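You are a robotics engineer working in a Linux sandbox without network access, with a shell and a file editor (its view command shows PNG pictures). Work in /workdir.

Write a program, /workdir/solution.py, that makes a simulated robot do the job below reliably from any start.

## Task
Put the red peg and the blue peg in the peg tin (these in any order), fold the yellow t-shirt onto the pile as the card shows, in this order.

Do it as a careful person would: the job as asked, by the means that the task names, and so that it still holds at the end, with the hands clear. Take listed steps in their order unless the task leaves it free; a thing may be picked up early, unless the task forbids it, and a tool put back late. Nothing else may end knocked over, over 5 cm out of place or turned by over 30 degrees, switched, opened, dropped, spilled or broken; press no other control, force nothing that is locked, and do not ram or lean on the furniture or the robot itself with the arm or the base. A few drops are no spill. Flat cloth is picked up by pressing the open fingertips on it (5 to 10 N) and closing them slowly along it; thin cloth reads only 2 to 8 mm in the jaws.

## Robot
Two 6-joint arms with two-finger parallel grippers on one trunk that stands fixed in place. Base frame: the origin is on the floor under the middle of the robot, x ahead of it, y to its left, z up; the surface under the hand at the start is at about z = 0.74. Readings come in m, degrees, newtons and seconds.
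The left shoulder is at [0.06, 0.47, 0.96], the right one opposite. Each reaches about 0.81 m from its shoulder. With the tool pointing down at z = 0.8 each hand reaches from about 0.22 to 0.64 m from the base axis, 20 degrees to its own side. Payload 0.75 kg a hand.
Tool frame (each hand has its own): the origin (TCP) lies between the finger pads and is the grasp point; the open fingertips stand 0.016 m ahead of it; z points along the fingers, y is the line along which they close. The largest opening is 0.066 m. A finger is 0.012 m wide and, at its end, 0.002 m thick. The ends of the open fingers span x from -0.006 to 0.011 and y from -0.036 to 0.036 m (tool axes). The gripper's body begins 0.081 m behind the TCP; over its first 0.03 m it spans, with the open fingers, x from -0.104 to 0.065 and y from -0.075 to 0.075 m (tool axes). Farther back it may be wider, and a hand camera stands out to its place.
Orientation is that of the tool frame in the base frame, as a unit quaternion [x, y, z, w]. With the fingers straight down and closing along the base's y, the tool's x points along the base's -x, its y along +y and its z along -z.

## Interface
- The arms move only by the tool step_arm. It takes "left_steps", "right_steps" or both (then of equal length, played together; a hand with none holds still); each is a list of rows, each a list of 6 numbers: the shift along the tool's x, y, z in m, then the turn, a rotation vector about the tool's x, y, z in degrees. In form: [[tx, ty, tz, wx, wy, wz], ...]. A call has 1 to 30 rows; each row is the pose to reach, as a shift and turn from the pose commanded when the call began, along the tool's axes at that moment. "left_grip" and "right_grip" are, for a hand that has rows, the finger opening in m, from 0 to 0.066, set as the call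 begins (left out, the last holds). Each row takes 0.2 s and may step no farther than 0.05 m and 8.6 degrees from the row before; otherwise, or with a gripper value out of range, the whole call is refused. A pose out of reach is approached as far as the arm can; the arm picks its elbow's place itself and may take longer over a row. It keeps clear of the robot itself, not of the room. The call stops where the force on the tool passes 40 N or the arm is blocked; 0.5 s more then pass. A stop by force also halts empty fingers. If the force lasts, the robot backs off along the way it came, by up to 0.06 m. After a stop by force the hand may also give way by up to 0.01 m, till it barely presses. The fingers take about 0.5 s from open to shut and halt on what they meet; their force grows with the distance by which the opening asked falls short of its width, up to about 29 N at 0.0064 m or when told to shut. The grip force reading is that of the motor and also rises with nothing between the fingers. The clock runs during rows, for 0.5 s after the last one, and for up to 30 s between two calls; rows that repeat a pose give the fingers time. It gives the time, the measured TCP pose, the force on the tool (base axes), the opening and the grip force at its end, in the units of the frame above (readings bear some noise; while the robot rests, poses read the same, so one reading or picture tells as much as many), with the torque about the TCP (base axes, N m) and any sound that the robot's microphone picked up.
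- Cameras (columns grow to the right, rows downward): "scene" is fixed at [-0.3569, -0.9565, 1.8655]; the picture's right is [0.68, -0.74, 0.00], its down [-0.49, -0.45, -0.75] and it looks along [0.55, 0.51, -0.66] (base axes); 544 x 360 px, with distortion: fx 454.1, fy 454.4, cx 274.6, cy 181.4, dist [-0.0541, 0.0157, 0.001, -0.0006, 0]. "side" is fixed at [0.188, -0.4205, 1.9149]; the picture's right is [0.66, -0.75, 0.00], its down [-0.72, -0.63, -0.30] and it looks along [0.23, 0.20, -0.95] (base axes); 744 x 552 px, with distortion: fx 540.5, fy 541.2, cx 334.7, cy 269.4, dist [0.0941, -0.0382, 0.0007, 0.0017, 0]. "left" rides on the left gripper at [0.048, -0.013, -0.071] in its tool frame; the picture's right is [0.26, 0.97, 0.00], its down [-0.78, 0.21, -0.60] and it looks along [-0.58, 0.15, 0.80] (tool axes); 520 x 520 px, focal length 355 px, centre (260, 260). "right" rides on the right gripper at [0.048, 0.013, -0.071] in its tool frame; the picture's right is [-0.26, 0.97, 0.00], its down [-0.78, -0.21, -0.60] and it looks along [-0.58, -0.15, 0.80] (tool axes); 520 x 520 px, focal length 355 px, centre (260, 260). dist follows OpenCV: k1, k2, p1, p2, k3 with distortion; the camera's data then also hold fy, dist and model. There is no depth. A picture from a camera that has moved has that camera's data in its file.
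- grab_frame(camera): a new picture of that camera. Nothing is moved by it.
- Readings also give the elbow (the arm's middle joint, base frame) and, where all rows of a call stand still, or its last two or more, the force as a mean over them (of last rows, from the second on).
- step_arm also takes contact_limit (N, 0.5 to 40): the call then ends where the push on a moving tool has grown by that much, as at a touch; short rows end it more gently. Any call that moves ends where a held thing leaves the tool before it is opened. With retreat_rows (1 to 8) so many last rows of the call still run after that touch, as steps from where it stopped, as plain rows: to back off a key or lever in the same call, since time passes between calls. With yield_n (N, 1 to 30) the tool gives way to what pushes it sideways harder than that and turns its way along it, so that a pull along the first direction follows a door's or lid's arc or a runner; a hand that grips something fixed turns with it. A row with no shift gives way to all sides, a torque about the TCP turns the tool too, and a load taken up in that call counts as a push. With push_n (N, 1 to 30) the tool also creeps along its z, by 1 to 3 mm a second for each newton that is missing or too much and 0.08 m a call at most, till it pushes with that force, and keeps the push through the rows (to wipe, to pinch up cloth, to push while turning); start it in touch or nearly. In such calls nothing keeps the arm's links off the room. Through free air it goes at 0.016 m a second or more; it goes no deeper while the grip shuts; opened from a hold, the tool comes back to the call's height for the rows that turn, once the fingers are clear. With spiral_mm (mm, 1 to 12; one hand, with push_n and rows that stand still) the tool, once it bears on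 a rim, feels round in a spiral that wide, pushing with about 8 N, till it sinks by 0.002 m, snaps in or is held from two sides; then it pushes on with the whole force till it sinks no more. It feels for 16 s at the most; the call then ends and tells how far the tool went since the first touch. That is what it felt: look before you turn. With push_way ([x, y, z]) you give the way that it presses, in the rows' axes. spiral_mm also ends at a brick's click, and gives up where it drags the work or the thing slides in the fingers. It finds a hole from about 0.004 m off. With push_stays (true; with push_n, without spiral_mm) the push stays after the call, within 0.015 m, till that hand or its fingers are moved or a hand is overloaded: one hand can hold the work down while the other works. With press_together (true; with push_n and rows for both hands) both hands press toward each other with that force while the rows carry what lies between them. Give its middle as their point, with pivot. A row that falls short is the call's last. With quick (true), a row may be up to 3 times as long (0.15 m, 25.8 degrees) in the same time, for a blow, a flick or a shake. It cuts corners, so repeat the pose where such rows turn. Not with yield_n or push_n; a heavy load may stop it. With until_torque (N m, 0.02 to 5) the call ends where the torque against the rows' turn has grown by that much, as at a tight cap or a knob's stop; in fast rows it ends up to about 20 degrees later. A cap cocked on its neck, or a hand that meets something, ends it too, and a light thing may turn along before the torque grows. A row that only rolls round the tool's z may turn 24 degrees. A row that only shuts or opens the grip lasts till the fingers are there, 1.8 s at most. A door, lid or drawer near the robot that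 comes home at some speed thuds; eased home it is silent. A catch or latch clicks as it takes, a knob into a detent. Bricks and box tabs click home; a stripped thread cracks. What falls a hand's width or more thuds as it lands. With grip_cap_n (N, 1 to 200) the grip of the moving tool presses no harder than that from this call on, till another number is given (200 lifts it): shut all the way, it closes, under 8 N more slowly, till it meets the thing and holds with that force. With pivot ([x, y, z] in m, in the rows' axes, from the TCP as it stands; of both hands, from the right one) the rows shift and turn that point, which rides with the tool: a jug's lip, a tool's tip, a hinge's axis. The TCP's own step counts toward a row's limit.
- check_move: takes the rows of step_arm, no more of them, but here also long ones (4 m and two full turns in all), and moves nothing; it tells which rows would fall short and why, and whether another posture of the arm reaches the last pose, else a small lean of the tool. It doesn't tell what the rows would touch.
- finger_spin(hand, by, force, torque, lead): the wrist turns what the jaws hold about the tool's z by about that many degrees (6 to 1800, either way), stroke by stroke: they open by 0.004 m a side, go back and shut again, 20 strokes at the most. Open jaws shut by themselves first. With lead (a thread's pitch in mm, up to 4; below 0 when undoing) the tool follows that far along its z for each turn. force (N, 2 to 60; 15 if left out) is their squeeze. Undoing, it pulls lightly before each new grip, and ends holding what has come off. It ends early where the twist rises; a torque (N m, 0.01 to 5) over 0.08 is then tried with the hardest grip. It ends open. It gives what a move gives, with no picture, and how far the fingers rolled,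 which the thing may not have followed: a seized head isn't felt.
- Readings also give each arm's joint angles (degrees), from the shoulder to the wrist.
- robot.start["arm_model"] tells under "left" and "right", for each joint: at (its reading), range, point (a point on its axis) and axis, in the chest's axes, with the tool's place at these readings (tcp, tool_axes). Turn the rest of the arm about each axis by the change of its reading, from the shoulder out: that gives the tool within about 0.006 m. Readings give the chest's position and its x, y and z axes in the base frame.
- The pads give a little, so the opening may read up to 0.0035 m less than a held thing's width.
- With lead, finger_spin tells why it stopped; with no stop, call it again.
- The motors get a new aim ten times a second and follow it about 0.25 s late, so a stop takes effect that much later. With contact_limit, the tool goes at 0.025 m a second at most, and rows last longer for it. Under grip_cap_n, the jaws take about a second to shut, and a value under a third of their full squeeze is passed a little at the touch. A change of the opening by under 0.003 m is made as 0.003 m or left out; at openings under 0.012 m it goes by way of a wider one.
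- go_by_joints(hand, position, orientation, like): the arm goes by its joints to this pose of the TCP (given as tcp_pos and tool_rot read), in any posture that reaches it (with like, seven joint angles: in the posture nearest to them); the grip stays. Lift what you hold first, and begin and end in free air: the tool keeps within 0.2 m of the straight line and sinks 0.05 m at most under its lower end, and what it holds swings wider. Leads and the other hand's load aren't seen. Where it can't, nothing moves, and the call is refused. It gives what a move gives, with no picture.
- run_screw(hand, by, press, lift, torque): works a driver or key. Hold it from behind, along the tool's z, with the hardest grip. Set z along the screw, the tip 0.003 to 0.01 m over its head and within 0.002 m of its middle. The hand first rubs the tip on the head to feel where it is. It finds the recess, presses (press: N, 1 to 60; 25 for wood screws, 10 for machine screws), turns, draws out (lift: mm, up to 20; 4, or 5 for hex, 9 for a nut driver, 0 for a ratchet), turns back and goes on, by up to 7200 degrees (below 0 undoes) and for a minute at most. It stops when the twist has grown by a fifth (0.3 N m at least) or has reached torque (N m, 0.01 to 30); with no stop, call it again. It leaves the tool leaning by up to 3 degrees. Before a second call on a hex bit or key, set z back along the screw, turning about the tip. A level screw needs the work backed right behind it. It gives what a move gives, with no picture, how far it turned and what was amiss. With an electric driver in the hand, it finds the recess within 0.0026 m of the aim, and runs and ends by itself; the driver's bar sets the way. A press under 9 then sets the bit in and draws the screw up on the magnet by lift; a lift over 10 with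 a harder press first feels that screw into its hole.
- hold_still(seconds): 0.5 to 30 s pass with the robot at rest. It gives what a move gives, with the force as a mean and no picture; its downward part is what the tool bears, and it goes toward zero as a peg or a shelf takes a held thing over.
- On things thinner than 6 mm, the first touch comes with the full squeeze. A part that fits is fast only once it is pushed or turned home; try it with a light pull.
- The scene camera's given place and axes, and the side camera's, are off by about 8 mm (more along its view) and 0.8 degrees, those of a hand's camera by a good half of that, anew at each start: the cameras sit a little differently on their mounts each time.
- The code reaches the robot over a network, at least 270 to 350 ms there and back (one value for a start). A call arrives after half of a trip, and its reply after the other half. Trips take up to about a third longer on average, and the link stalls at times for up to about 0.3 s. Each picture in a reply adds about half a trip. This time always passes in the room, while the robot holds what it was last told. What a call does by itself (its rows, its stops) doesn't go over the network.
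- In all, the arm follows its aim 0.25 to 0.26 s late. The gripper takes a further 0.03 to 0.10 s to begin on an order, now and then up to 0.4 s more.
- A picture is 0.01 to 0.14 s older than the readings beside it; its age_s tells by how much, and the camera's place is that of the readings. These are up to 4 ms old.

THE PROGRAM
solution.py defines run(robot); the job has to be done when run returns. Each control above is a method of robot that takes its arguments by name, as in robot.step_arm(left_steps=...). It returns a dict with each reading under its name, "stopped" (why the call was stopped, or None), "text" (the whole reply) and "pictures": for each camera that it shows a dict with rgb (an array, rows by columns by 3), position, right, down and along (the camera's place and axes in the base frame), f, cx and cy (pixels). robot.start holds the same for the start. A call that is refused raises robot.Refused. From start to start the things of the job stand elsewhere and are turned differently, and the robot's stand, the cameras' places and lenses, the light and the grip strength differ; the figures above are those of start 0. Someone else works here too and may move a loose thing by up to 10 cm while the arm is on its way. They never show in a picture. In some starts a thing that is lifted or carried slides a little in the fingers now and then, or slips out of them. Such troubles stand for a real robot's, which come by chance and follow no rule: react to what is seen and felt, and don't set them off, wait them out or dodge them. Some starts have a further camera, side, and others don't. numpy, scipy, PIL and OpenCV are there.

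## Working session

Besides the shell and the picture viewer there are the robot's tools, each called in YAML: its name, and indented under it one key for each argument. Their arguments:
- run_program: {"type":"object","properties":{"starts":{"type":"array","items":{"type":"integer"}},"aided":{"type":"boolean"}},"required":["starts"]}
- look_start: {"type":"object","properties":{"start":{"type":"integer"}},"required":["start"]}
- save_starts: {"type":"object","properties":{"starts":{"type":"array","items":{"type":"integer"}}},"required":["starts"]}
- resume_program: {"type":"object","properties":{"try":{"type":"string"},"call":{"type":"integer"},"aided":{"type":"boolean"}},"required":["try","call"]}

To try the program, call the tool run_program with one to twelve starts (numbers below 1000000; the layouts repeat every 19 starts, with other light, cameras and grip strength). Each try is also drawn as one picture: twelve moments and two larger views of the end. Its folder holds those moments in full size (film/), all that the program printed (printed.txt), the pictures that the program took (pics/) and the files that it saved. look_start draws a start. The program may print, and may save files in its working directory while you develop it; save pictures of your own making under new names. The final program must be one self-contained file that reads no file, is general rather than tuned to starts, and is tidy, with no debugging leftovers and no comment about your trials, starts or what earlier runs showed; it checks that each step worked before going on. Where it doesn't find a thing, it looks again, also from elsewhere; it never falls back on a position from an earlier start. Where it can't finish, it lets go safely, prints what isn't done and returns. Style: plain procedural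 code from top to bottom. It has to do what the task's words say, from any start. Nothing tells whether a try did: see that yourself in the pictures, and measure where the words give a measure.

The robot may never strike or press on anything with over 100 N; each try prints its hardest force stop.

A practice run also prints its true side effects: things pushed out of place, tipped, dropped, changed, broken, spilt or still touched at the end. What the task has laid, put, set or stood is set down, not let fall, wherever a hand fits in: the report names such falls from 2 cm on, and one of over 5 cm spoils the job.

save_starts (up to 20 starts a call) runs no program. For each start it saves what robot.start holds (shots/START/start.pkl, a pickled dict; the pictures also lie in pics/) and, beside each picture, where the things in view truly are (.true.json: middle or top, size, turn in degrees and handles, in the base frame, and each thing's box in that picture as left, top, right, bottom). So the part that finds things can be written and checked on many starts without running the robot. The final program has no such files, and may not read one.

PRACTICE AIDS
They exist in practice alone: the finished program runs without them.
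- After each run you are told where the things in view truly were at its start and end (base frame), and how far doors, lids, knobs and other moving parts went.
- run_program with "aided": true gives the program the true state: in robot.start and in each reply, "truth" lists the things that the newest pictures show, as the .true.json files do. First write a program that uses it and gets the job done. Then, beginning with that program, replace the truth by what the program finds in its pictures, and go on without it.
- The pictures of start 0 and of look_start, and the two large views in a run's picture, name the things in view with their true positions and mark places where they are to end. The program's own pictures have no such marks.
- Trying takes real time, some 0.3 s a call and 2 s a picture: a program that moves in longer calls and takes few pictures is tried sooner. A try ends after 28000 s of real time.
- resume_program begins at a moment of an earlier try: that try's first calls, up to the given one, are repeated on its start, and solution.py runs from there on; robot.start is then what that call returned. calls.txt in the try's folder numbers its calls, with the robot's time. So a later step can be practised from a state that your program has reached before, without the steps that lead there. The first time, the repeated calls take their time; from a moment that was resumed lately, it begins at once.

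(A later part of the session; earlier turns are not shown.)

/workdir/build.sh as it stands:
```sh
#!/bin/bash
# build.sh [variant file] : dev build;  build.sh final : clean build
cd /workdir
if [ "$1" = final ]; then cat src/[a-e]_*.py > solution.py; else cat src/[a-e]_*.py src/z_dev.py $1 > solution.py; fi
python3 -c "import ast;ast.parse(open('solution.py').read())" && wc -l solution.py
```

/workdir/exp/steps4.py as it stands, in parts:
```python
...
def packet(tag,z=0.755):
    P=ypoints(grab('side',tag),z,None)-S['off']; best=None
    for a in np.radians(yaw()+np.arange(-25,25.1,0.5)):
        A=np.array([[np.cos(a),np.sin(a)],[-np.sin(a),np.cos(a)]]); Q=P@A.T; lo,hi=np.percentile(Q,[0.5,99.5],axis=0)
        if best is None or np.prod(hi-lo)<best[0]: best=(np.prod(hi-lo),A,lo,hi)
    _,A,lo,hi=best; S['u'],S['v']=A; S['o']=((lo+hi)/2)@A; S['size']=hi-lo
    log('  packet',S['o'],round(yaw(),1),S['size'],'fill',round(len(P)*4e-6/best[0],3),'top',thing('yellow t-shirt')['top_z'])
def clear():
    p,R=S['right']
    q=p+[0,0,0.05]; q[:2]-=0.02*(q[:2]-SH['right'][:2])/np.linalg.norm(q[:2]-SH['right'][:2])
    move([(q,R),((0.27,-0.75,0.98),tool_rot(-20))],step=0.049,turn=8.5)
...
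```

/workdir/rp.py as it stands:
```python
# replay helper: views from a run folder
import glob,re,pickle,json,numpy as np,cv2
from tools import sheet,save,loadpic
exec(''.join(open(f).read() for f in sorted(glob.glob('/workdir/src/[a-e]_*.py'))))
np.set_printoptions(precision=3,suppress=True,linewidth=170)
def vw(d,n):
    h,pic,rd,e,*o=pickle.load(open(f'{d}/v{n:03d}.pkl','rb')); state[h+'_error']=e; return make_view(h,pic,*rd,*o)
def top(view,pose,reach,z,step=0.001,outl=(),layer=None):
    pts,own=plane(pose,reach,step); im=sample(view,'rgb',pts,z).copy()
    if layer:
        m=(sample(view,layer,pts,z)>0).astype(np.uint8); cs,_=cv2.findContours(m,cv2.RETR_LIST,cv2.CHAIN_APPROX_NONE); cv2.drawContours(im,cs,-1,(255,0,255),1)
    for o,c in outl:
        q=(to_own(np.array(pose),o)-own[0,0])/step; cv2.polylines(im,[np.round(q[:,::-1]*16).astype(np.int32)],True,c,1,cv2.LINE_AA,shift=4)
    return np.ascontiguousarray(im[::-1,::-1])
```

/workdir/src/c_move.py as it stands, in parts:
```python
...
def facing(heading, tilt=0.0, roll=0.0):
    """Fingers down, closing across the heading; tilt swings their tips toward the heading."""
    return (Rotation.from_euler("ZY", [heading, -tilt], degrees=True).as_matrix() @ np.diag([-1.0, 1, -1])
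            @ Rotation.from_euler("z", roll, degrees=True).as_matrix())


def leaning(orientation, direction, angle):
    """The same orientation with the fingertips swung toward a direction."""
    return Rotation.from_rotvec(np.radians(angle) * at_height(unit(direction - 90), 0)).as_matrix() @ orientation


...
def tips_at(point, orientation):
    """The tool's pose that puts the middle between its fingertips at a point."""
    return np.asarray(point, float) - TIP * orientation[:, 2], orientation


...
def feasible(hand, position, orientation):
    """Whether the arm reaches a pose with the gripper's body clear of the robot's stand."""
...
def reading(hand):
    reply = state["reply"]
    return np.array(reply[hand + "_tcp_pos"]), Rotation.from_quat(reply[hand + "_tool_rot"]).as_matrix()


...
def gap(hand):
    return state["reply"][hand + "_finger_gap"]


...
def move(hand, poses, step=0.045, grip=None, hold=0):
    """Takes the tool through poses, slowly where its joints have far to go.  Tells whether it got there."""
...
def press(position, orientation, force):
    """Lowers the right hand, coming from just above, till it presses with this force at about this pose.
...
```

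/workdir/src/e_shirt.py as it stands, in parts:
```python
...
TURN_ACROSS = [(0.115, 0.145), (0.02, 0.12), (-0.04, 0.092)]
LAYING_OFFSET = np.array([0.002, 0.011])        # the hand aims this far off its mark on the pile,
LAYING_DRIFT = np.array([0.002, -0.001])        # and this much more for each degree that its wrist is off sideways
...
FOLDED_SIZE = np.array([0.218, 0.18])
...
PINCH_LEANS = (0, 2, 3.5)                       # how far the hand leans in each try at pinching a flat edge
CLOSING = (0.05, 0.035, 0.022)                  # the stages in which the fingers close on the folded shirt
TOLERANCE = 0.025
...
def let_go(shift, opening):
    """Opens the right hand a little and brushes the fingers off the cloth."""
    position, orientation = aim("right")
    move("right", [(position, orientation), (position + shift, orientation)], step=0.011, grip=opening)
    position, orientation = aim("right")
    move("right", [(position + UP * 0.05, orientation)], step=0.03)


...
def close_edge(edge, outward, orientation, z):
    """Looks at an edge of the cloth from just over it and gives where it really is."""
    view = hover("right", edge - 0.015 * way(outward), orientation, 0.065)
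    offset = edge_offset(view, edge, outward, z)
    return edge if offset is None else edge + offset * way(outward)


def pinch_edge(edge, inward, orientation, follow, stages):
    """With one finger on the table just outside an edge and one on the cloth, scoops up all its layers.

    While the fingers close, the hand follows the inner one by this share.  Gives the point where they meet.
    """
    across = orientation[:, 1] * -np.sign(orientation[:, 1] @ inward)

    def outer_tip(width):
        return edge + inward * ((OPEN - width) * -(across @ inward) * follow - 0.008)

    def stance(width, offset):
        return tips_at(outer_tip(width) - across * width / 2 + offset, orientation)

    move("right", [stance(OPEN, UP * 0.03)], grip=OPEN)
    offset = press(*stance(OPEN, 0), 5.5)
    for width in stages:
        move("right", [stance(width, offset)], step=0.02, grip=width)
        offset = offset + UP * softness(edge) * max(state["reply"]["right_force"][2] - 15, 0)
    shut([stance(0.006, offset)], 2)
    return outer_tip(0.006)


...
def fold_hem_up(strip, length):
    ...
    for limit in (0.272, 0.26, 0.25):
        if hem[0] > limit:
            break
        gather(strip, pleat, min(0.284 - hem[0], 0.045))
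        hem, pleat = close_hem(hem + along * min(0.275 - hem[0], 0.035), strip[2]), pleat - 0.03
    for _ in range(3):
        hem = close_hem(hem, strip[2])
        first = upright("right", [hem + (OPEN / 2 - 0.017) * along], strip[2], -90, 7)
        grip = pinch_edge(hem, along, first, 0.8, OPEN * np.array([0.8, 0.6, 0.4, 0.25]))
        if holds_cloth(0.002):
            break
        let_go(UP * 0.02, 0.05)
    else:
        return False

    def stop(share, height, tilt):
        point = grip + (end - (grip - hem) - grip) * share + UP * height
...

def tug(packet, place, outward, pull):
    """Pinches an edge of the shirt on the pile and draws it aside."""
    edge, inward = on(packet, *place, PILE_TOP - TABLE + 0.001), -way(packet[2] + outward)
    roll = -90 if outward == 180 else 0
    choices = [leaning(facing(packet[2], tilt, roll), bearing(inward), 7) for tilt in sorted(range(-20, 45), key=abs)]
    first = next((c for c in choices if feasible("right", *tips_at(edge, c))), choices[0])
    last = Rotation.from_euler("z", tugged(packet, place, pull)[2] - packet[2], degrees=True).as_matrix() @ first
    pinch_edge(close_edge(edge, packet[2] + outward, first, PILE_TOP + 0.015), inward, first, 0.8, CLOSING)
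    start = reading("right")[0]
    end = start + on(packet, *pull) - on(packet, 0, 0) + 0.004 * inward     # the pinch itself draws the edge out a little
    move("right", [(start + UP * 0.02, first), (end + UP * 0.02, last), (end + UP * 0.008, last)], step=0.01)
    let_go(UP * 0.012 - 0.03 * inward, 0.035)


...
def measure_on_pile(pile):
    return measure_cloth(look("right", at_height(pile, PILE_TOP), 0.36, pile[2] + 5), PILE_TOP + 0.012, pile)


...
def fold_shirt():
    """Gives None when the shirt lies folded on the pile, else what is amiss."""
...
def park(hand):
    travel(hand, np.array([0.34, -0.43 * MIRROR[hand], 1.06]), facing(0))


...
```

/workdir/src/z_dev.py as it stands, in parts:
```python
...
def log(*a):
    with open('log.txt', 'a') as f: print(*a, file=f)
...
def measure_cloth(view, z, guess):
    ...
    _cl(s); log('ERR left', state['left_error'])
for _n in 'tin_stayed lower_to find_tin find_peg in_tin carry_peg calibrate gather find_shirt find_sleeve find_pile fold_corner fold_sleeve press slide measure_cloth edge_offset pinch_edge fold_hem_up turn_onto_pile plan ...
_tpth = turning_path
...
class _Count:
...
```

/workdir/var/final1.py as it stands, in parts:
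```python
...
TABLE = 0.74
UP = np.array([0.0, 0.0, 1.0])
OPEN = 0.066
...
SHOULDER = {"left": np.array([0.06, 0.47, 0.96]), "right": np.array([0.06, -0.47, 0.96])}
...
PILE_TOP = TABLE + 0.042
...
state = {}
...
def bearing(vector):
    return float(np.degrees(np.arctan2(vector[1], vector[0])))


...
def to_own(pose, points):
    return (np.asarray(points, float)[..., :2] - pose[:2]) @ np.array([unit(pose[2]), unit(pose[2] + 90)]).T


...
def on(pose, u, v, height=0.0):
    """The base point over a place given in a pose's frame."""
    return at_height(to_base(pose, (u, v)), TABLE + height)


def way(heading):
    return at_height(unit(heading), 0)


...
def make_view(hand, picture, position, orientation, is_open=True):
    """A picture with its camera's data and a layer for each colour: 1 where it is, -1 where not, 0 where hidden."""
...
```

```bash
cd /workdir; cp src/e_shirt.py var/e_shirt_068.py; python3 - <<'E'
s=open('src/e_shirt.py').read()
s=s.replace("CLOSING = (0.05, 0.035, 0.022)                  # the stages","CLOSING = (OPEN, 0.05, 0.035, 0.022)            # the stages")
s=s.replace("""        return edge + inward * ((OPEN - width) * -(across @ inward) * follow - 0.008)""","""        return edge + inward * ((stages[0] - width) * -(across @ inward) * follow - 0.008)""")
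s=s.replace("""    move("right", [stance(OPEN, UP * 0.03)], grip=OPEN)
    offset = press(*stance(OPEN, 0), 5.5)
    for width in stages:""","""    move("right", [stance(stages[0], UP * 0.03)], grip=stages[0])
    offset = press(*stance(stages[0], 0), 5.5)
    for width in stages[1:]:""")
s=s.replace("OPEN * np.array([0.8, 0.6, 0.4, 0.25])","OPEN * np.array([1, 0.8, 0.6, 0.4, 0.25])")
open('src/e_shirt.py','w').write(s)
E
cat > var/so4.py <<'E'
_so = smooth_on
def shoulder_step(packet, size, cloth, pile):
    points = to_own(pile, cloth)
    u = to_own(pile, packet)[0] + size[0] / 2 - 0.032
    shoulder = -points[np.abs(points[:, 0] - u) < 0.005, 1].min()
    hem = -points[(points[:, 0] > 0) & (points[:, 0] < u), 1].min()
    return u, shoulder, hem
def draw_shoulder(pile, u, shoulder, pull):
    edge, inward = on(pile, u, -shoulder, PILE_TOP - TABLE + 0.001), way(pile[2] + 90)
    choices = [leaning(facing(pile[2], tilt), bearing(inward), 7) for tilt in sorted(range(-20, 45), key=abs)]
    first = next((c for c in choices if feasible("right", *tips_at(edge, c))), choices[0])
    seen = close_edge(edge, pile[2] - 90, first, PILE_TOP + 0.015) + inward * max(shoulder - 0.08, 0)
    pinch_edge(seen, inward, first, *PINCH)
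    log('SHGAP', gap('right'))
    start = reading("right")[0]
    end = start - inward * pull
    move("right", [(start + UP * 0.02, first), (end + UP * 0.02, first), (end + UP * 0.008, first)], step=0.01)
    let_go(UP * 0.012 - 0.03 * inward, 0.035)
def smooth_on(pile):
    _so(pile)
    found = measure_on_pile(pile)
    u, shoulder, hem = shoulder_step(*found, pile)
    log('STEP', round(u, 3), round(shoulder, 3), round(hem, 3))
    if hem - shoulder > 0.006 and shoulder < 0.089:
        draw_shoulder(pile, u, shoulder, max(hem - shoulder, 0.01))
        log('STEP', *np.round(shoulder_step(*measure_on_pile(pile), pile), 3))
def plan_tug(*a): return None
_pe = pinch_edge
def pinch_edge(edge, inward, orientation, follow, stages):
    return _pe(edge, inward, orientation, 0.7 if follow == 0.45 and K < 1430 else follow, stages)
def run(robot):
    global PINCH, LAYING_OFFSET
    robot = _Count(robot)
    state.clear(); state.update(robot=robot, reply=robot.start)
    for hand in SHOULDER:
        state[hand] = reading(hand)
        make_view(hand, robot.start["pictures"][hand], *reading(hand))
    A = K in (1404, 1406, 1410, 1415, 1452, 1468)
    PINCH = (0.6, (0.042, 0.03, 0.02)) if A else (0.8, (0.052, 0.037, 0.022))
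    LAYING_OFFSET = np.array([0.002, 0.003 if K < 1430 else 0.013])
    log('VAR', 'A' if A else 'B')
    park('left')
    print(A, fold_shirt())
E
./build.sh var/so4.py
```

```text
1272 solution.py
```

run_program:
  starts: [1404,1406,1410,1415,1452,1468,1403,1407,1408,1412,1455,1434]
  aided: true

```text
start 1404: the program ran to its end; ended at 224 s after 134 calls; force stops 0; side effects: none; picture: runs/069_start1404/film.png
truly, at the start (base frame, m): red peg middle [0.328, 0.06, 0.748], turned -82.0 degrees; wash tin top [0.495, 0.12, 0.744], turned -90.0 degrees; blue peg middle [0.392, 0.129, 0.748], turned 123.0 degrees; yellow t-shirt middle [0.531, -0.23, 0.742], its own corners (two of the hem, then the upper outer ends) [[0.309, -0.408, 0.742], [0.291, -0.076, 0.742], [0.633, 0.028, 0.743], [0.659, -0.476, 0.743]], the middle of its top edge [0.734, -0.219, 0.742], 100% lying open; peg tin middle [0.495, 0.12, 0.757], turned -90.0 degrees
truly, at the end (base frame, m): red peg middle [0.328, 0.06, 0.748], turned -82.0 degrees; wash tin top [0.495, 0.12, 0.744], turned -90.0 degrees; blue peg middle [0.392, 0.129, 0.748], turned 123.0 degrees; yellow t-shirt middle [0.449, -0.616, 0.796], its own corners (two of the hem, then the upper outer ends) [[0.522, -0.652, 0.792], [0.539, -0.636, 0.799], [0.481, -0.541, 0.782], [0.506, -0.648, 0.804]], the middle of its top edge [0.555, -0.574, 0.783], 28% lying open; folded blue t-shirt middle [0.455, -0.606, 0.771], turned -76.0 degrees; folded green t-shirt middle [0.465, -0.594, 0.75], turned -78.0 degrees
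True None

start 1406: the program ran to its end; ended at 258 s after 154 calls; force stops 1, the hardest at 43 N; side effects: none; picture: runs/069_start1406/film.png
truly, at the start (base frame, m): red peg middle [0.324, 0.203, 0.748], turned -159.0 degrees; wash tin top [0.395, 0.07, 0.744], turned -90.0 degrees; blue peg middle [0.28, 0.014, 0.748], turned 105.0 degrees; yellow t-shirt middle [0.431, -0.28, 0.742], its own corners (two of the hem, then the upper outer ends) [[0.209, -0.458, 0.742], [0.191, -0.126, 0.742], [0.533, -0.022, 0.743], [0.559, -0.526, 0.743]], the middle of its top edge [0.634, -0.269, 0.742], 100% lying open; peg tin middle [0.395, 0.07, 0.757], turned -90.0 degrees
truly, at the end (base frame, m): red peg middle [0.324, 0.203, 0.748], turned -159.0 degrees; wash tin top [0.395, 0.07, 0.744], turned -90.0 degrees; blue peg middle [0.28, 0.014, 0.748], turned 105.0 degrees; yellow t-shirt middle [0.337, -0.697, 0.794], its own corners (two of the hem, then the upper outer ends) [[0.447, -0.656, 0.786], [0.413, -0.733, 0.788], [0.399, -0.644, 0.793], [0.368, -0.748, 0.8]], the middle of its top edge [0.45, -0.731, 0.783], 28% lying open; folded blue t-shirt middle [0.344, -0.709, 0.771], turned -105.0 degrees; folded green t-shirt middle [0.354, -0.709, 0.75], turned -108.0 degrees
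True None

start 1410: the program ran to its end; ended at 243 s after 142 calls; force stops 0; side effects: none; picture: runs/069_start1410/film.png
truly, at the start (base frame, m): red peg middle [0.369, 0.033, 0.748], turned -163.0 degrees; wash tin top [0.418, 0.176, 0.744], turned -157.0 degrees; blue peg middle [0.268, 0.247, 0.748], turned 170.0 degrees; yellow t-shirt middle [0.481, -0.23, 0.742], its own corners (two of the hem, then the upper outer ends) [[0.259, -0.408, 0.742], [0.241, -0.076, 0.742], [0.583, 0.028, 0.743], [0.609, -0.476, 0.743]], the middle of its top edge [0.684, -0.219, 0.742], 100% lying open; peg tin middle [0.418, 0.176, 0.757], turned -157.0 degrees
truly, at the end (base frame, m): red peg middle [0.369, 0.033, 0.748], turned -163.0 degrees; wash tin top [0.418, 0.176, 0.744], turned -157.0 degrees; blue peg middle [0.268, 0.247, 0.748], turned 170.0 degrees; yellow t-shirt middle [0.437, -0.644, 0.796], its own corners (two of the hem, then the upper outer ends) [[0.499, -0.672, 0.789], [0.515, -0.677, 0.789], [0.499, -0.609, 0.794], [0.472, -0.701, 0.798]], the middle of its top edge [0.549, -0.651, 0.783], 26% lying open; folded blue t-shirt middle [0.448, -0.641, 0.771], turned -98.0 degrees; folded green t-shirt middle [0.458, -0.644, 0.75], turned -101.0 degrees; peg tin middle [0.418, 0.176, 0.757], turned -157.0 degrees
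True None

start 1415: the program ran to its end; ended at 233 s after 145 calls; force stops 0; side effects: none; picture: runs/069_start1415/film.png
truly, at the start (base frame, m): red peg middle [0.388, 0.013, 0.748], turned 99.0 degrees; wash tin top [0.495, 0.02, 0.744], turned -90.0 degrees; blue peg middle [0.402, 0.18, 0.748], turned -90.0 degrees; yellow t-shirt middle [0.531, -0.329, 0.742], its own corners (two of the hem, then the upper outer ends) [[0.309, -0.508, 0.742], [0.291, -0.175, 0.742], [0.633, -0.071, 0.743], [0.659, -0.575, 0.743]], the middle of its top edge [0.734, -0.319, 0.742], 100% lying open; peg tin middle [0.495, 0.02, 0.757], turned -90.0 degrees
truly, at the end (base frame, m): red peg middle [0.388, 0.013, 0.748], turned 99.0 degrees; wash tin top [0.495, 0.02, 0.744], turned -90.0 degrees; blue peg middle [0.402, 0.18, 0.748], turned -90.0 degrees; yellow t-shirt middle [0.514, -0.741, 0.794], its own corners (two of the hem, then the upper outer ends) [[0.591, -0.685, 0.79], [0.581, -0.751, 0.788], [0.568, -0.694, 0.788], [0.568, -0.795, 0.797]], the middle of its top edge [0.643, -0.732, 0.78], 29% lying open; folded blue t-shirt middle [0.525, -0.753, 0.771], turned -86.0 degrees; folded green t-shirt middle [0.536, -0.747, 0.75], turned -89.0 degrees
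True None

start 1452: the program ran to its end; ended at 261 s after 156 calls; force stops 0; side effects: none; picture: runs/069_start1452/film.png
truly, at the start (base frame, m): red peg middle [0.464, 0.157, 0.748], turned 82.0 degrees; wash tin top [0.352, 0.241, 0.744], turned -9.0 degrees; blue peg middle [0.302, 0.011, 0.748], turned -4.0 degrees; yellow t-shirt middle [0.481, -0.23, 0.742], its own corners (two of the hem, then the upper outer ends) [[0.259, -0.408, 0.742], [0.241, -0.076, 0.742], [0.583, 0.028, 0.743], [0.609, -0.476, 0.743]], the middle of its top edge [0.684, -0.219, 0.742], 100% lying open; peg tin middle [0.352, 0.241, 0.757], turned -9.0 degrees
truly, at the end (base frame, m): red peg middle [0.464, 0.157, 0.748], turned 82.0 degrees; wash tin top [0.352, 0.241, 0.744], turned -9.0 degrees; blue peg middle [0.302, 0.011, 0.748], turned -4.0 degrees; yellow t-shirt middle [0.394, -0.598, 0.794], its own corners (two of the hem, then the upper outer ends) [[0.489, -0.603, 0.787], [0.439, -0.653, 0.789], [0.464, -0.58, 0.791], [0.398, -0.676, 0.797]], the middle of its top edge [0.499, -0.667, 0.779], 29% lying open; folded blue t-shirt middle [0.397, -0.605, 0.771], turned -116.0 degrees; folded green t-shirt middle [0.406, -0.6, 0.75], turned -118.0 degrees; peg tin middle [0.352, 0.241, 0.757], turned -9.0 degrees
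True None

start 1468: the program ran to its end; ended at 271 s after 163 calls; force stops 1, the hardest at 43 N; side effects: none; picture: runs/069_start1468/film.png
truly, at the start (base frame, m): red peg middle [0.276, 0.146, 0.748], turned -151.0 degrees; wash tin top [0.395, 0.02, 0.744], turned -90.0 degrees; blue peg middle [0.255, -0.077, 0.748], turned 26.0 degrees; yellow t-shirt middle [0.431, -0.33, 0.742], its own corners (two of the hem, then the upper outer ends) [[0.209, -0.508, 0.742], [0.191, -0.176, 0.742], [0.533, -0.072, 0.743], [0.559, -0.576, 0.743]], the middle of its top edge [0.634, -0.319, 0.742], 100% lying open; peg tin middle [0.395, 0.02, 0.757], turned -90.0 degrees; folded blue t-shirt middle [0.367, -0.737, 0.771], turned -72.0 degrees; folded green t-shirt middle [0.376, -0.726, 0.75], turned -75.0 degrees; folding card middle [0.789, -0.509, 0.873], turned -85.0 degrees
truly, at the end (base frame, m): red peg middle [0.276, 0.146, 0.748], turned -151.0 degrees; wash tin top [0.395, 0.02, 0.744], turned -90.0 degrees; blue peg middle [0.255, -0.077, 0.748], turned 26.0 degrees; yellow t-shirt middle [0.367, -0.73, 0.794], its own corners (two of the hem, then the upper outer ends) [[0.431, -0.739, 0.786], [0.436, -0.737, 0.79], [0.416, -0.673, 0.792], [0.43, -0.694, 0.797]], the middle of its top edge [0.481, -0.697, 0.777], 30% lying open; folded blue t-shirt middle [0.367, -0.737, 0.771], turned -72.0 degrees; folded green t-shirt middle [0.376, -0.726, 0.75], turned -75.0 degrees
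True None

start 1403: the program ran to its end; ended at 230 s after 145 calls; force stops 0; side effects: none; picture: runs/069_start1403/film.png
truly, at the start (base frame, m): red peg middle [0.377, 0.029, 0.748], turned 54.0 degrees; wash tin top [0.346, 0.244, 0.744], turned -176.0 degrees; blue peg middle [0.294, 0.116, 0.748], turned 57.0 degrees; yellow t-shirt middle [0.481, -0.229, 0.742], its own corners (two of the hem, then the upper outer ends) [[0.259, -0.408, 0.742], [0.241, -0.075, 0.742], [0.583, 0.029, 0.743], [0.609, -0.476, 0.743]], the middle of its top edge [0.684, -0.219, 0.742], 100% lying open; peg tin middle [0.346, 0.244, 0.757], turned -176.0 degrees
truly, at the end (base frame, m): red peg middle [0.377, 0.029, 0.748], turned 54.0 degrees; wash tin top [0.346, 0.244, 0.744], turned -176.0 degrees; blue peg middle [0.294, 0.116, 0.748], turned 57.0 degrees; yellow t-shirt middle [0.462, -0.632, 0.796], its own corners (two of the hem, then the upper outer ends) [[0.539, -0.64, 0.792], [0.531, -0.622, 0.797], [0.524, -0.584, 0.79], [0.509, -0.685, 0.796]], the middle of its top edge [0.568, -0.63, 0.784], 25% lying open; folded blue t-shirt middle [0.474, -0.632, 0.771], turned -93.0 degrees; folded green t-shirt middle [0.484, -0.632, 0.75], turned -96.0 degrees; peg tin middle [0.346, 0.244, 0.757], turned -176.0 degrees
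False None

start 1407: the program ran to its end; ended at 252 s after 152 calls; force stops 0; side effects: none; picture: runs/069_start1407/film.png
truly, at the start (base frame, m): red peg middle [0.322, 0.293, 0.748], turned -81.0 degrees; wash tin top [0.445, 0.22, 0.744], turned -90.0 degrees; blue peg middle [0.41, 0.106, 0.748], turned 21.0 degrees; yellow t-shirt middle [0.481, -0.13, 0.742], its own corners (two of the hem, then the upper outer ends) [[0.259, -0.308, 0.742], [0.241, 0.024, 0.742], [0.583, 0.128, 0.743], [0.609, -0.376, 0.743]], the middle of its top edge [0.684, -0.119, 0.742], 100% lying open; peg tin middle [0.445, 0.22, 0.757], turned -90.0 degrees
truly, at the end (base frame, m): red peg middle [0.322, 0.293, 0.748], turned -81.0 degrees; wash tin top [0.445, 0.22, 0.744], turned -90.0 degrees; blue peg middle [0.41, 0.106, 0.748], turned 21.0 degrees; yellow t-shirt middle [0.372, -0.523, 0.796], its own corners (two of the hem, then the upper outer ends) [[0.423, -0.561, 0.79], [0.439, -0.531, 0.796], [0.434, -0.497, 0.794], [0.423, -0.573, 0.799]], the middle of its top edge [0.495, -0.511, 0.783], 27% lying open; folded blue t-shirt middle [0.393, -0.515, 0.771], turned -94.0 degrees; folded green t-shirt middle [0.402, -0.515, 0.75], turned -97.0 degrees; peg tin middle [0.445, 0.22, 0.757], turned -90.0 degrees
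False None

start 1408: the program ran to its end; ended at 255 s after 156 calls; force stops 0; side effects: none; picture: runs/069_start1408/film.png
truly, at the start (base frame, m): red peg middle [0.291, 0.068, 0.748], turned -33.0 degrees; wash tin top [0.445, 0.12, 0.744], turned -90.0 degrees; blue peg middle [0.454, 0.281, 0.748], turned 5.0 degrees; yellow t-shirt middle [0.481, -0.229, 0.742], its own corners (two of the hem, then the upper outer ends) [[0.259, -0.408, 0.742], [0.241, -0.075, 0.742], [0.583, 0.029, 0.743], [0.609, -0.476, 0.743]], the middle of its top edge [0.684, -0.219, 0.742], 100% lying open; peg tin middle [0.445, 0.12, 0.757], turned -90.0 degrees
truly, at the end (base frame, m): red peg middle [0.291, 0.068, 0.748], turned -33.0 degrees; wash tin top [0.445, 0.12, 0.744], turned -90.0 degrees; blue peg middle [0.454, 0.281, 0.748], turned 5.0 degrees; yellow t-shirt middle [0.367, -0.639, 0.794], its own corners (two of the hem, then the upper outer ends) [[0.434, -0.648, 0.79], [0.441, -0.661, 0.788], [0.429, -0.584, 0.794], [0.414, -0.703, 0.799]], the middle of its top edge [0.489, -0.646, 0.783], 27% lying open; folded blue t-shirt middle [0.379, -0.636, 0.771], turned -93.0 degrees; folded green t-shirt middle [0.389, -0.636, 0.75], turned -95.0 degrees; peg tin middle [0.445, 0.12, 0.757], turned -90.0 degrees
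False None

start 1412: the program ran to its end; ended at 249 s after 147 calls; force stops 0; side effects: none; picture: runs/069_start1412/film.png
truly, at the start (base frame, m): red peg middle [0.369, 0.118, 0.748], turned -80.0 degrees; wash tin top [0.455, 0.08, 0.744], turned 83.0 degrees; blue peg middle [0.317, 0.175, 0.748], turned -79.0 degrees; yellow t-shirt middle [0.531, -0.279, 0.742], its own corners (two of the hem, then the upper outer ends) [[0.309, -0.458, 0.742], [0.291, -0.125, 0.742], [0.633, -0.021, 0.743], [0.659, -0.525, 0.743]], the middle of its top edge [0.734, -0.269, 0.742], 100% lying open; peg tin middle [0.455, 0.08, 0.757], turned 83.0 degrees
truly, at the end (base frame, m): red peg middle [0.369, 0.118, 0.748], turned -80.0 degrees; wash tin top [0.455, 0.08, 0.744], turned 83.0 degrees; blue peg middle [0.317, 0.175, 0.748], turned -79.0 degrees; yellow t-shirt middle [0.54, -0.694, 0.794], its own corners (two of the hem, then the upper outer ends) [[0.62, -0.613, 0.787], [0.61, -0.699, 0.788], [0.589, -0.641, 0.789], [0.588, -0.753, 0.802]], the middle of its top edge [0.664, -0.709, 0.783], 28% lying open; folded blue t-shirt middle [0.545, -0.688, 0.771], turned -85.0 degrees; folded green t-shirt middle [0.556, -0.68, 0.75], turned -87.0 degrees
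False None

start 1455: the program ran to its end; ended at 264 s after 157 calls; force stops 0; side effects: none; picture: runs/069_start1455/film.png
truly, at the start (base frame, m): red peg middle [0.3, 0.028, 0.748], turned 65.0 degrees; wash tin top [0.445, 0.07, 0.744], turned -90.0 degrees; blue peg middle [0.343, 0.161, 0.748], turned 141.0 degrees; yellow t-shirt middle [0.481, -0.28, 0.742], its own corners (two of the hem, then the upper outer ends) [[0.259, -0.458, 0.742], [0.241, -0.126, 0.742], [0.583, -0.022, 0.743], [0.609, -0.526, 0.743]], the middle of its top edge [0.684, -0.269, 0.742], 100% lying open; peg tin middle [0.445, 0.07, 0.757], turned -90.0 degrees
truly, at the end (base frame, m): red peg middle [0.3, 0.028, 0.748], turned 65.0 degrees; wash tin top [0.445, 0.07, 0.744], turned -90.0 degrees; blue peg middle [0.343, 0.161, 0.748], turned 141.0 degrees; yellow t-shirt middle [0.406, -0.682, 0.794], its own corners (two of the hem, then the upper outer ends) [[0.476, -0.706, 0.79], [0.472, -0.713, 0.793], [0.469, -0.639, 0.787], [0.483, -0.693, 0.794]], the middle of its top edge [0.524, -0.696, 0.783], 30% lying open; folded blue t-shirt middle [0.414, -0.679, 0.771], turned -98.0 degrees; folded green t-shirt middle [0.424, -0.682, 0.75], turned -101.0 degrees; folding card middle [0.776, -0.61, 0.873], turned -88.0 degrees
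False None

start 1434: the program ran to its end; ended at 250 s after 147 calls; force stops 1, the hardest at 41 N; side effects: none; picture: runs/069_start1434/film.png
truly, at the start (base frame, m): red peg middle [0.388, 0.013, 0.748], turned 99.0 degrees; wash tin top [0.495, 0.02, 0.744], turned -90.0 degrees; blue peg middle [0.402, 0.18, 0.748], turned -90.0 degrees; yellow t-shirt middle [0.531, -0.33, 0.742], its own corners (two of the hem, then the upper outer ends) [[0.309, -0.508, 0.742], [0.291, -0.176, 0.742], [0.633, -0.072, 0.743], [0.659, -0.576, 0.743]], the middle of its top edge [0.734, -0.319, 0.742], 100% lying open; peg tin middle [0.495, 0.02, 0.757], turned -90.0 degrees
truly, at the end (base frame, m): red peg middle [0.388, 0.013, 0.748], turned 99.0 degrees; wash tin top [0.495, 0.02, 0.744], turned -90.0 degrees; blue peg middle [0.402, 0.18, 0.748], turned -90.0 degrees; yellow t-shirt middle [0.517, -0.751, 0.795], its own corners (two of the hem, then the upper outer ends) [[0.579, -0.672, 0.79], [0.578, -0.744, 0.789], [0.565, -0.692, 0.787], [0.575, -0.803, 0.799]], the middle of its top edge [0.642, -0.749, 0.783], 28% lying open; folded blue t-shirt middle [0.524, -0.754, 0.771], turned -85.0 degrees; folded green t-shirt middle [0.535, -0.745, 0.75], turned -89.0 degrees
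False None
```

```bash
cd /workdir; for d in runs/069*; do echo ${d: -4} $(grep -h "^VAR\|^STEP\|^SHGAP\|^FINAL" $d/log.txt | tr -s ' ' | tr '\n' '|' | cut -c1-220); done; cat > ba.py <<'E'
import sys,glob,cv2,numpy as np
ims=[]
for d in sorted(glob.glob(f'runs/{sys.argv[1]}*')):
    fs=sorted(glob.glob(d+'/o*final.png'))
    if not fs: continue
    im=np.hstack([cv2.imread(f)[25:-25,20:-20] for f in (fs[0],fs[-1])]).copy(); cv2.putText(im,d[-4:],(3,16),0,0.55,(0,255,0),2); ims.append(im)
while len(ims)%3: ims.append(ims[0]*0)
cv2.imwrite('v/a.png',np.vstack([np.hstack(ims[i:i+3]) for i in range(0,len(ims),3)]))
E
python3 ba.py 069
```

```text
1403 VAR B|FINAL [-3. 1.] -2.0 [218. 178.] 0.831 askew 7|STEP 0.073 0.094 0.094|FINAL [-3. 1.] -2.0 [218. 177.] 0.832 askew 7|
1404 VAR A|FINAL [-1. -6.] -0.5 [222. 198.] 0.805 askew 7|STEP 0.078 0.09 0.113|FINAL [-1. -6.] -0.5 [222. 199.] 0.803 askew 7|
1406 VAR A|FINAL [-1. 10.] -1.0 [218. 184.] 0.854 askew 11|STEP 0.076 0.081 0.087|FINAL [-1. 10.] -1.0 [217. 183.] 0.95 askew 12|
1407 VAR B|FINAL [-6. -4.] 3.0 [223. 178.] 0.933 askew 11|STEP 0.073 0.091 0.097|FINAL [-6. -4.] 3.0 [223. 178.] 0.933 askew 11|
1408 VAR B|FINAL [-6. 2.] 1.0 [228. 184.] 0.827 askew 8|STEP 0.076 0.083 0.097|SHGAP 0.0051|FINAL [-1. -4.] -3.5 [228. 176.] 0.849 askew 11|STEP 0.08 0.091 0.1|FINAL [-1. -4.] -4.0 [227. 175.] 0.949 askew 11|
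1410 VAR A|FINAL [-2. -3.] -7.5 [218. 177.] 0.843 askew 18|STEP 0.075 0.106 0.105|FINAL [-2. -3.] -7.0 [219. 177.] 0.842 askew 17|
1412 VAR B|FINAL [0. 6.] -2.0 [222. 182.] 0.839 askew 10|STEP 0.079 0.078 0.093|SHGAP 0.0048|FINAL [ 6. -1.] -6.5 [220. 186.] 0.934 askew 17|STEP 0.084 0.1 0.102|FINAL [ 6. -1.] -6.5 [220. 187.] 0.835 askew 17|
1415 VAR A|FINAL [-0. 18.] 0.5 [227. 187.] 0.841 askew 19|STEP 0.081 0.074 0.083|SHGAP 0.0043|FINAL [ 5. 12.] -4.0 [229. 180.] 0.956 askew 20|STEP 0.087 0.084 0.085|FINAL [ 5. 10.] -2.5 [230. 182.] 0.862 askew 15|
1434 VAR B|FINAL [-1. 12.] 2.0 [220. 184.] 0.843 askew 16|STEP 0.077 0.076 0.084|SHGAP 0.0049|FINAL [4. 5.] -1.5 [224. 186.] 0.843 askew 8|STEP 0.084 0.09 0.093|FINAL [4. 5.] -1.5 [224. 187.] 0.842 askew 7|
1452 VAR A|FINAL [3. 7.] -5.0 [223. 191.] 0.925 askew 17|STEP 0.082 0.082 0.099|SHGAP 0.0039|FINAL [4. 1.] -8.5 [224. 181.] 0.942 askew 19|STEP 0.084 0.098 0.101|FINAL [4. 1.] -8.5 [225. 181.] 0.941 askew 19|
1455 VAR B|FINAL [-2. 6.] -2.0 [223. 201.] 0.843 askew 10|STEP 0.077 0.086 0.101|SHGAP 0.0063|FINAL [-1. -4.] 3.0 [231. 196.] 0.844 askew 9|STEP 0.083 0.093 0.106|FINAL [-1. -4.] 3.0 [231. 196.] 0.845 askew 10|
1468 VAR A|FINAL [ 5. 13.] -2.0 [211. 199.] 0.836 askew 17|STEP 0.079 0.079 0.094|SHGAP 0.0038|FINAL [8. 6.] -1.5 [211. 198.] 0.94 askew 10|STEP 0.081 0.097 0.099|FINAL [8. 6.] -2.0 [211. 198.] 0.94 askew 11|
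```

View /workdir/v/a.png

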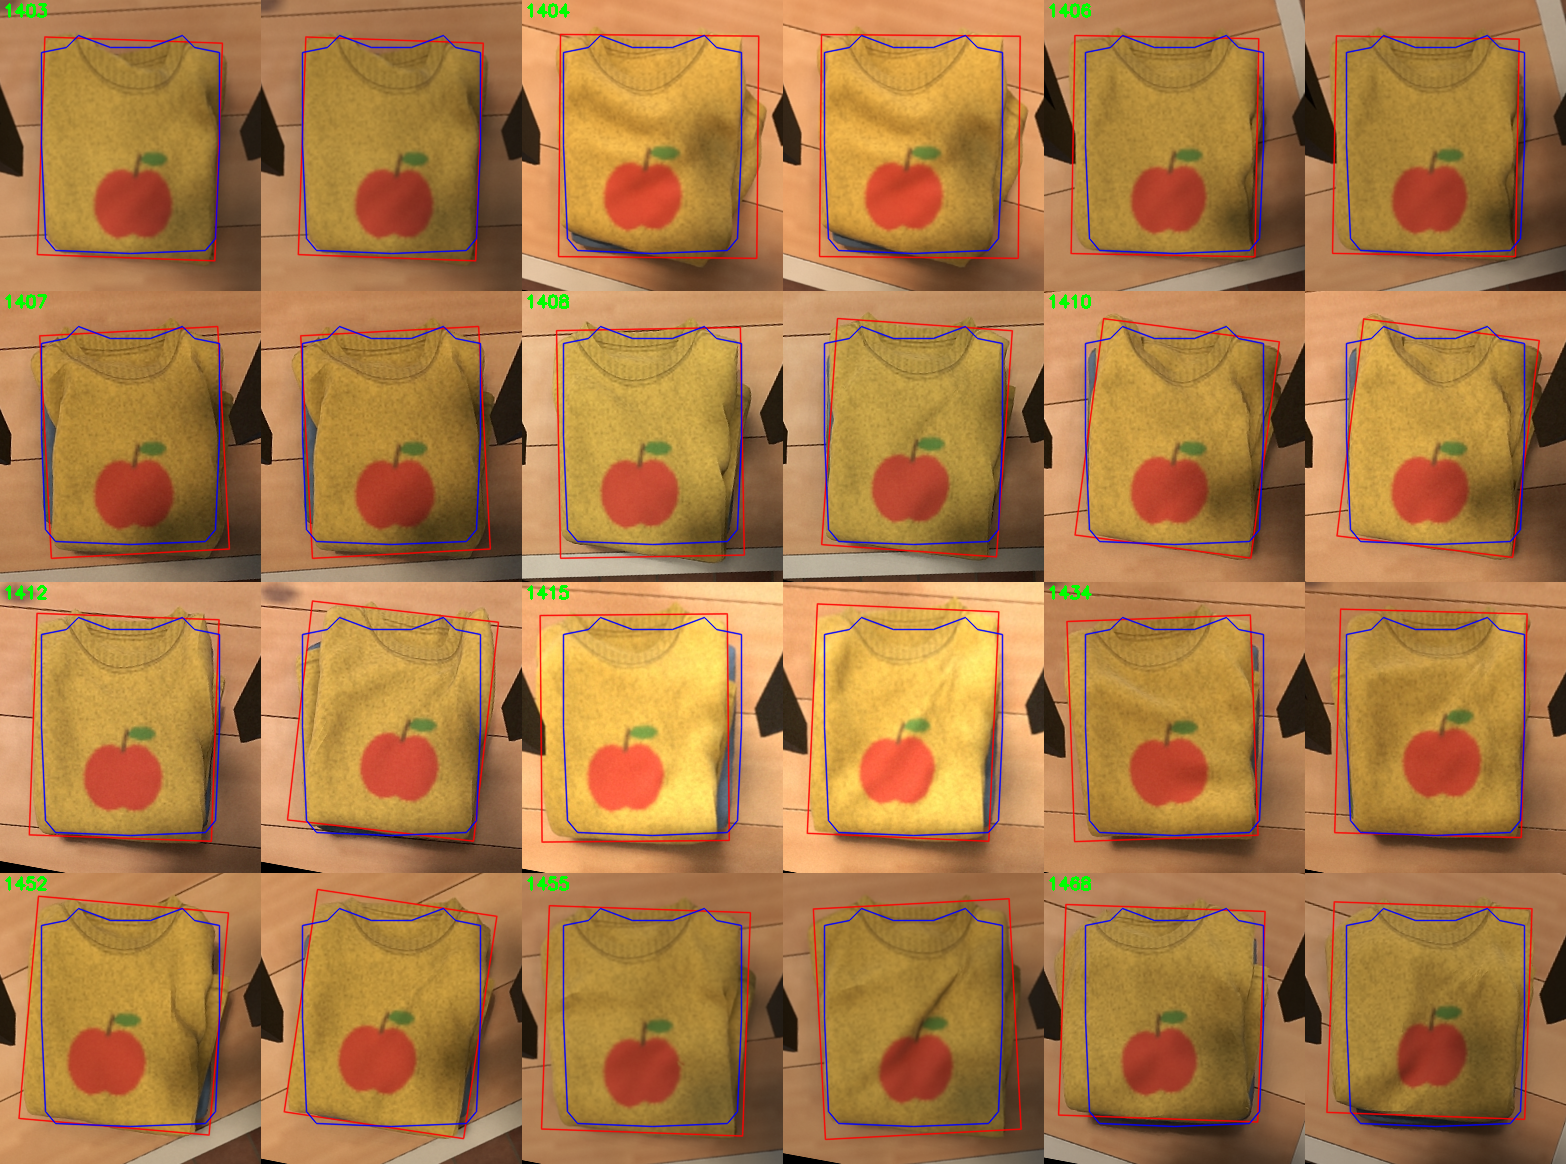

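```bash
cd /workdir; python3 - <<'E'
s=open('src/e_shirt.py').read()
s=s.replace("""CLOSING = (OPEN, 0.05, 0.035, 0.022)            # the stages in which the fingers close on the folded shirt
""","""CLOSING = (OPEN, 0.05, 0.035, 0.022)            # the stages in which the fingers close on the folded shirt,
NARROW_CLOSING = (0.042, 0.03, 0.02)            # and on its shoulder
""")
s=s.replace("""def tug(packet, place, outward, pull):
    \"\"\"Pinches an edge of the shirt on the pile and draws it aside.\"\"\"
""","""def tug(packet, place, outward, pull, follow=0.8, stages=CLOSING, inset=0.0):
    \"\"\"Pinches an edge of the shirt on the pile and draws it aside.\"\"\"
""")
s=s.replace("""    pinch_edge(close_edge(edge, packet[2] + outward, first, PILE_TOP + 0.015), inward, first, 0.8, CLOSING)
""","""    edge = close_edge(edge, packet[2] + outward, first, PILE_TOP + 0.015)
    pinch_edge(edge + inset * inward, inward, first, follow, stages)
""")
s=s.replace('''def smooth_on(pile):''','''def cover_hem(packet, size, cloth, pile):
    """Draws the right shoulder over the hem, if that shows beside it.  Tells whether it did."""
    u, v = to_own(pile, cloth).T
    place = to_own(pile, packet)[0] + size[0] / 2 - 0.032
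    shoulder, hem = (np.max(-v[part], initial=0) for part in (np.abs(u - place) < 0.005, (u > 0) & (u < place)))
    if not (0.01 < hem - shoulder < 0.045 and shoulder < FOLDED_SIZE[1] / 2):
        return False
    pull = min(hem, 0.102) - shoulder + 0.003
    tug(pile, np.array([place, -shoulder]), -90, np.array([0, -pull]), 0.6, NARROW_CLOSING, max(shoulder - 0.081, 0))
    return True


def smooth_on(pile):''')
s=s.replace("""    found = measure_on_pile(pile)
    for _ in range(2):
""","""    found = measure_on_pile(pile)
    if found is not None and cover_hem(*found, pile):
        found = measure_on_pile(pile)
    for _ in range(2):
""")
s=s.replace("np.array([0.002, 0.011])        #","np.array([0.002, 0.013])        #")
s=s.replace("""    While the fingers close, the hand follows the inner one by this share.  Gives the point where they meet.
""","""    While the fingers close in stages, the hand follows the inner one by this share.  Gives the point where they meet.
""")
open('src/e_shirt.py','w').write(s)
z=open('src/z_dev.py').read()
z=z.replace("plan_tug tug'","plan_tug tug cover_hem'")
open('src/z_dev.py','w').write(z)
E
./build.sh; python3 - <<'E'
import sys; sys.path.insert(0,'/workdir')
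from rp import *
import rp
calls=[]
rp.tug=lambda *a: calls.append(a)
for d in sorted(glob.glob('runs/069*')):
    T=open(d+'/log.txt').read(); l=[l for l in T.split('\n') if 'measure_cloth' in l and '0.7940' in l][0]
    n=int(re.search(r'#(\d+)',l).group(1)); p=np.array([float(x) for x in re.search(r'\[(.*?)\]',l).group(1).split()])
    state.clear()
    for f in sorted(glob.glob(d+'/v*.pkl'))[:3]: vw(d,int(f[-7:-4]))
    r=measure_cloth(vw(d,n),PILE_TOP+0.012,p); print(d[-4:],rp.cover_hem(*r,p),calls.pop()[1:] if calls else '')
E
```

```text
1245 solution.py
1403 False 
1404 True (array([ 0.078, -0.089]), -90, array([ 0.   , -0.016]), 0.6, (0.042, 0.03, 0.02), np.float64(0.008139738616288666))
1406 False 
1407 False 
1408 True (array([ 0.076, -0.083]), -90, array([ 0.   , -0.016]), 0.6, (0.042, 0.03, 0.02), np.float64(0.0022428637476843843))
1410 False 
1412 True (array([ 0.079, -0.078]), -90, array([ 0.   , -0.018]), 0.6, (0.042, 0.03, 0.02), 0)
1415 False 
1434 False 
1452 True (array([ 0.082, -0.082]), -90, array([ 0.   , -0.018]), 0.6, (0.042, 0.03, 0.02), np.float64(0.0013988015540381399))
1455 True (array([ 0.077, -0.086]), -90, array([ 0.   , -0.018]), 0.6, (0.042, 0.03, 0.02), np.float64(0.004990098774940083))
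1468 True (array([ 0.078, -0.079]), -90, array([ 0.   , -0.018]), 0.6, (0.042, 0.03, 0.02), 0)
```

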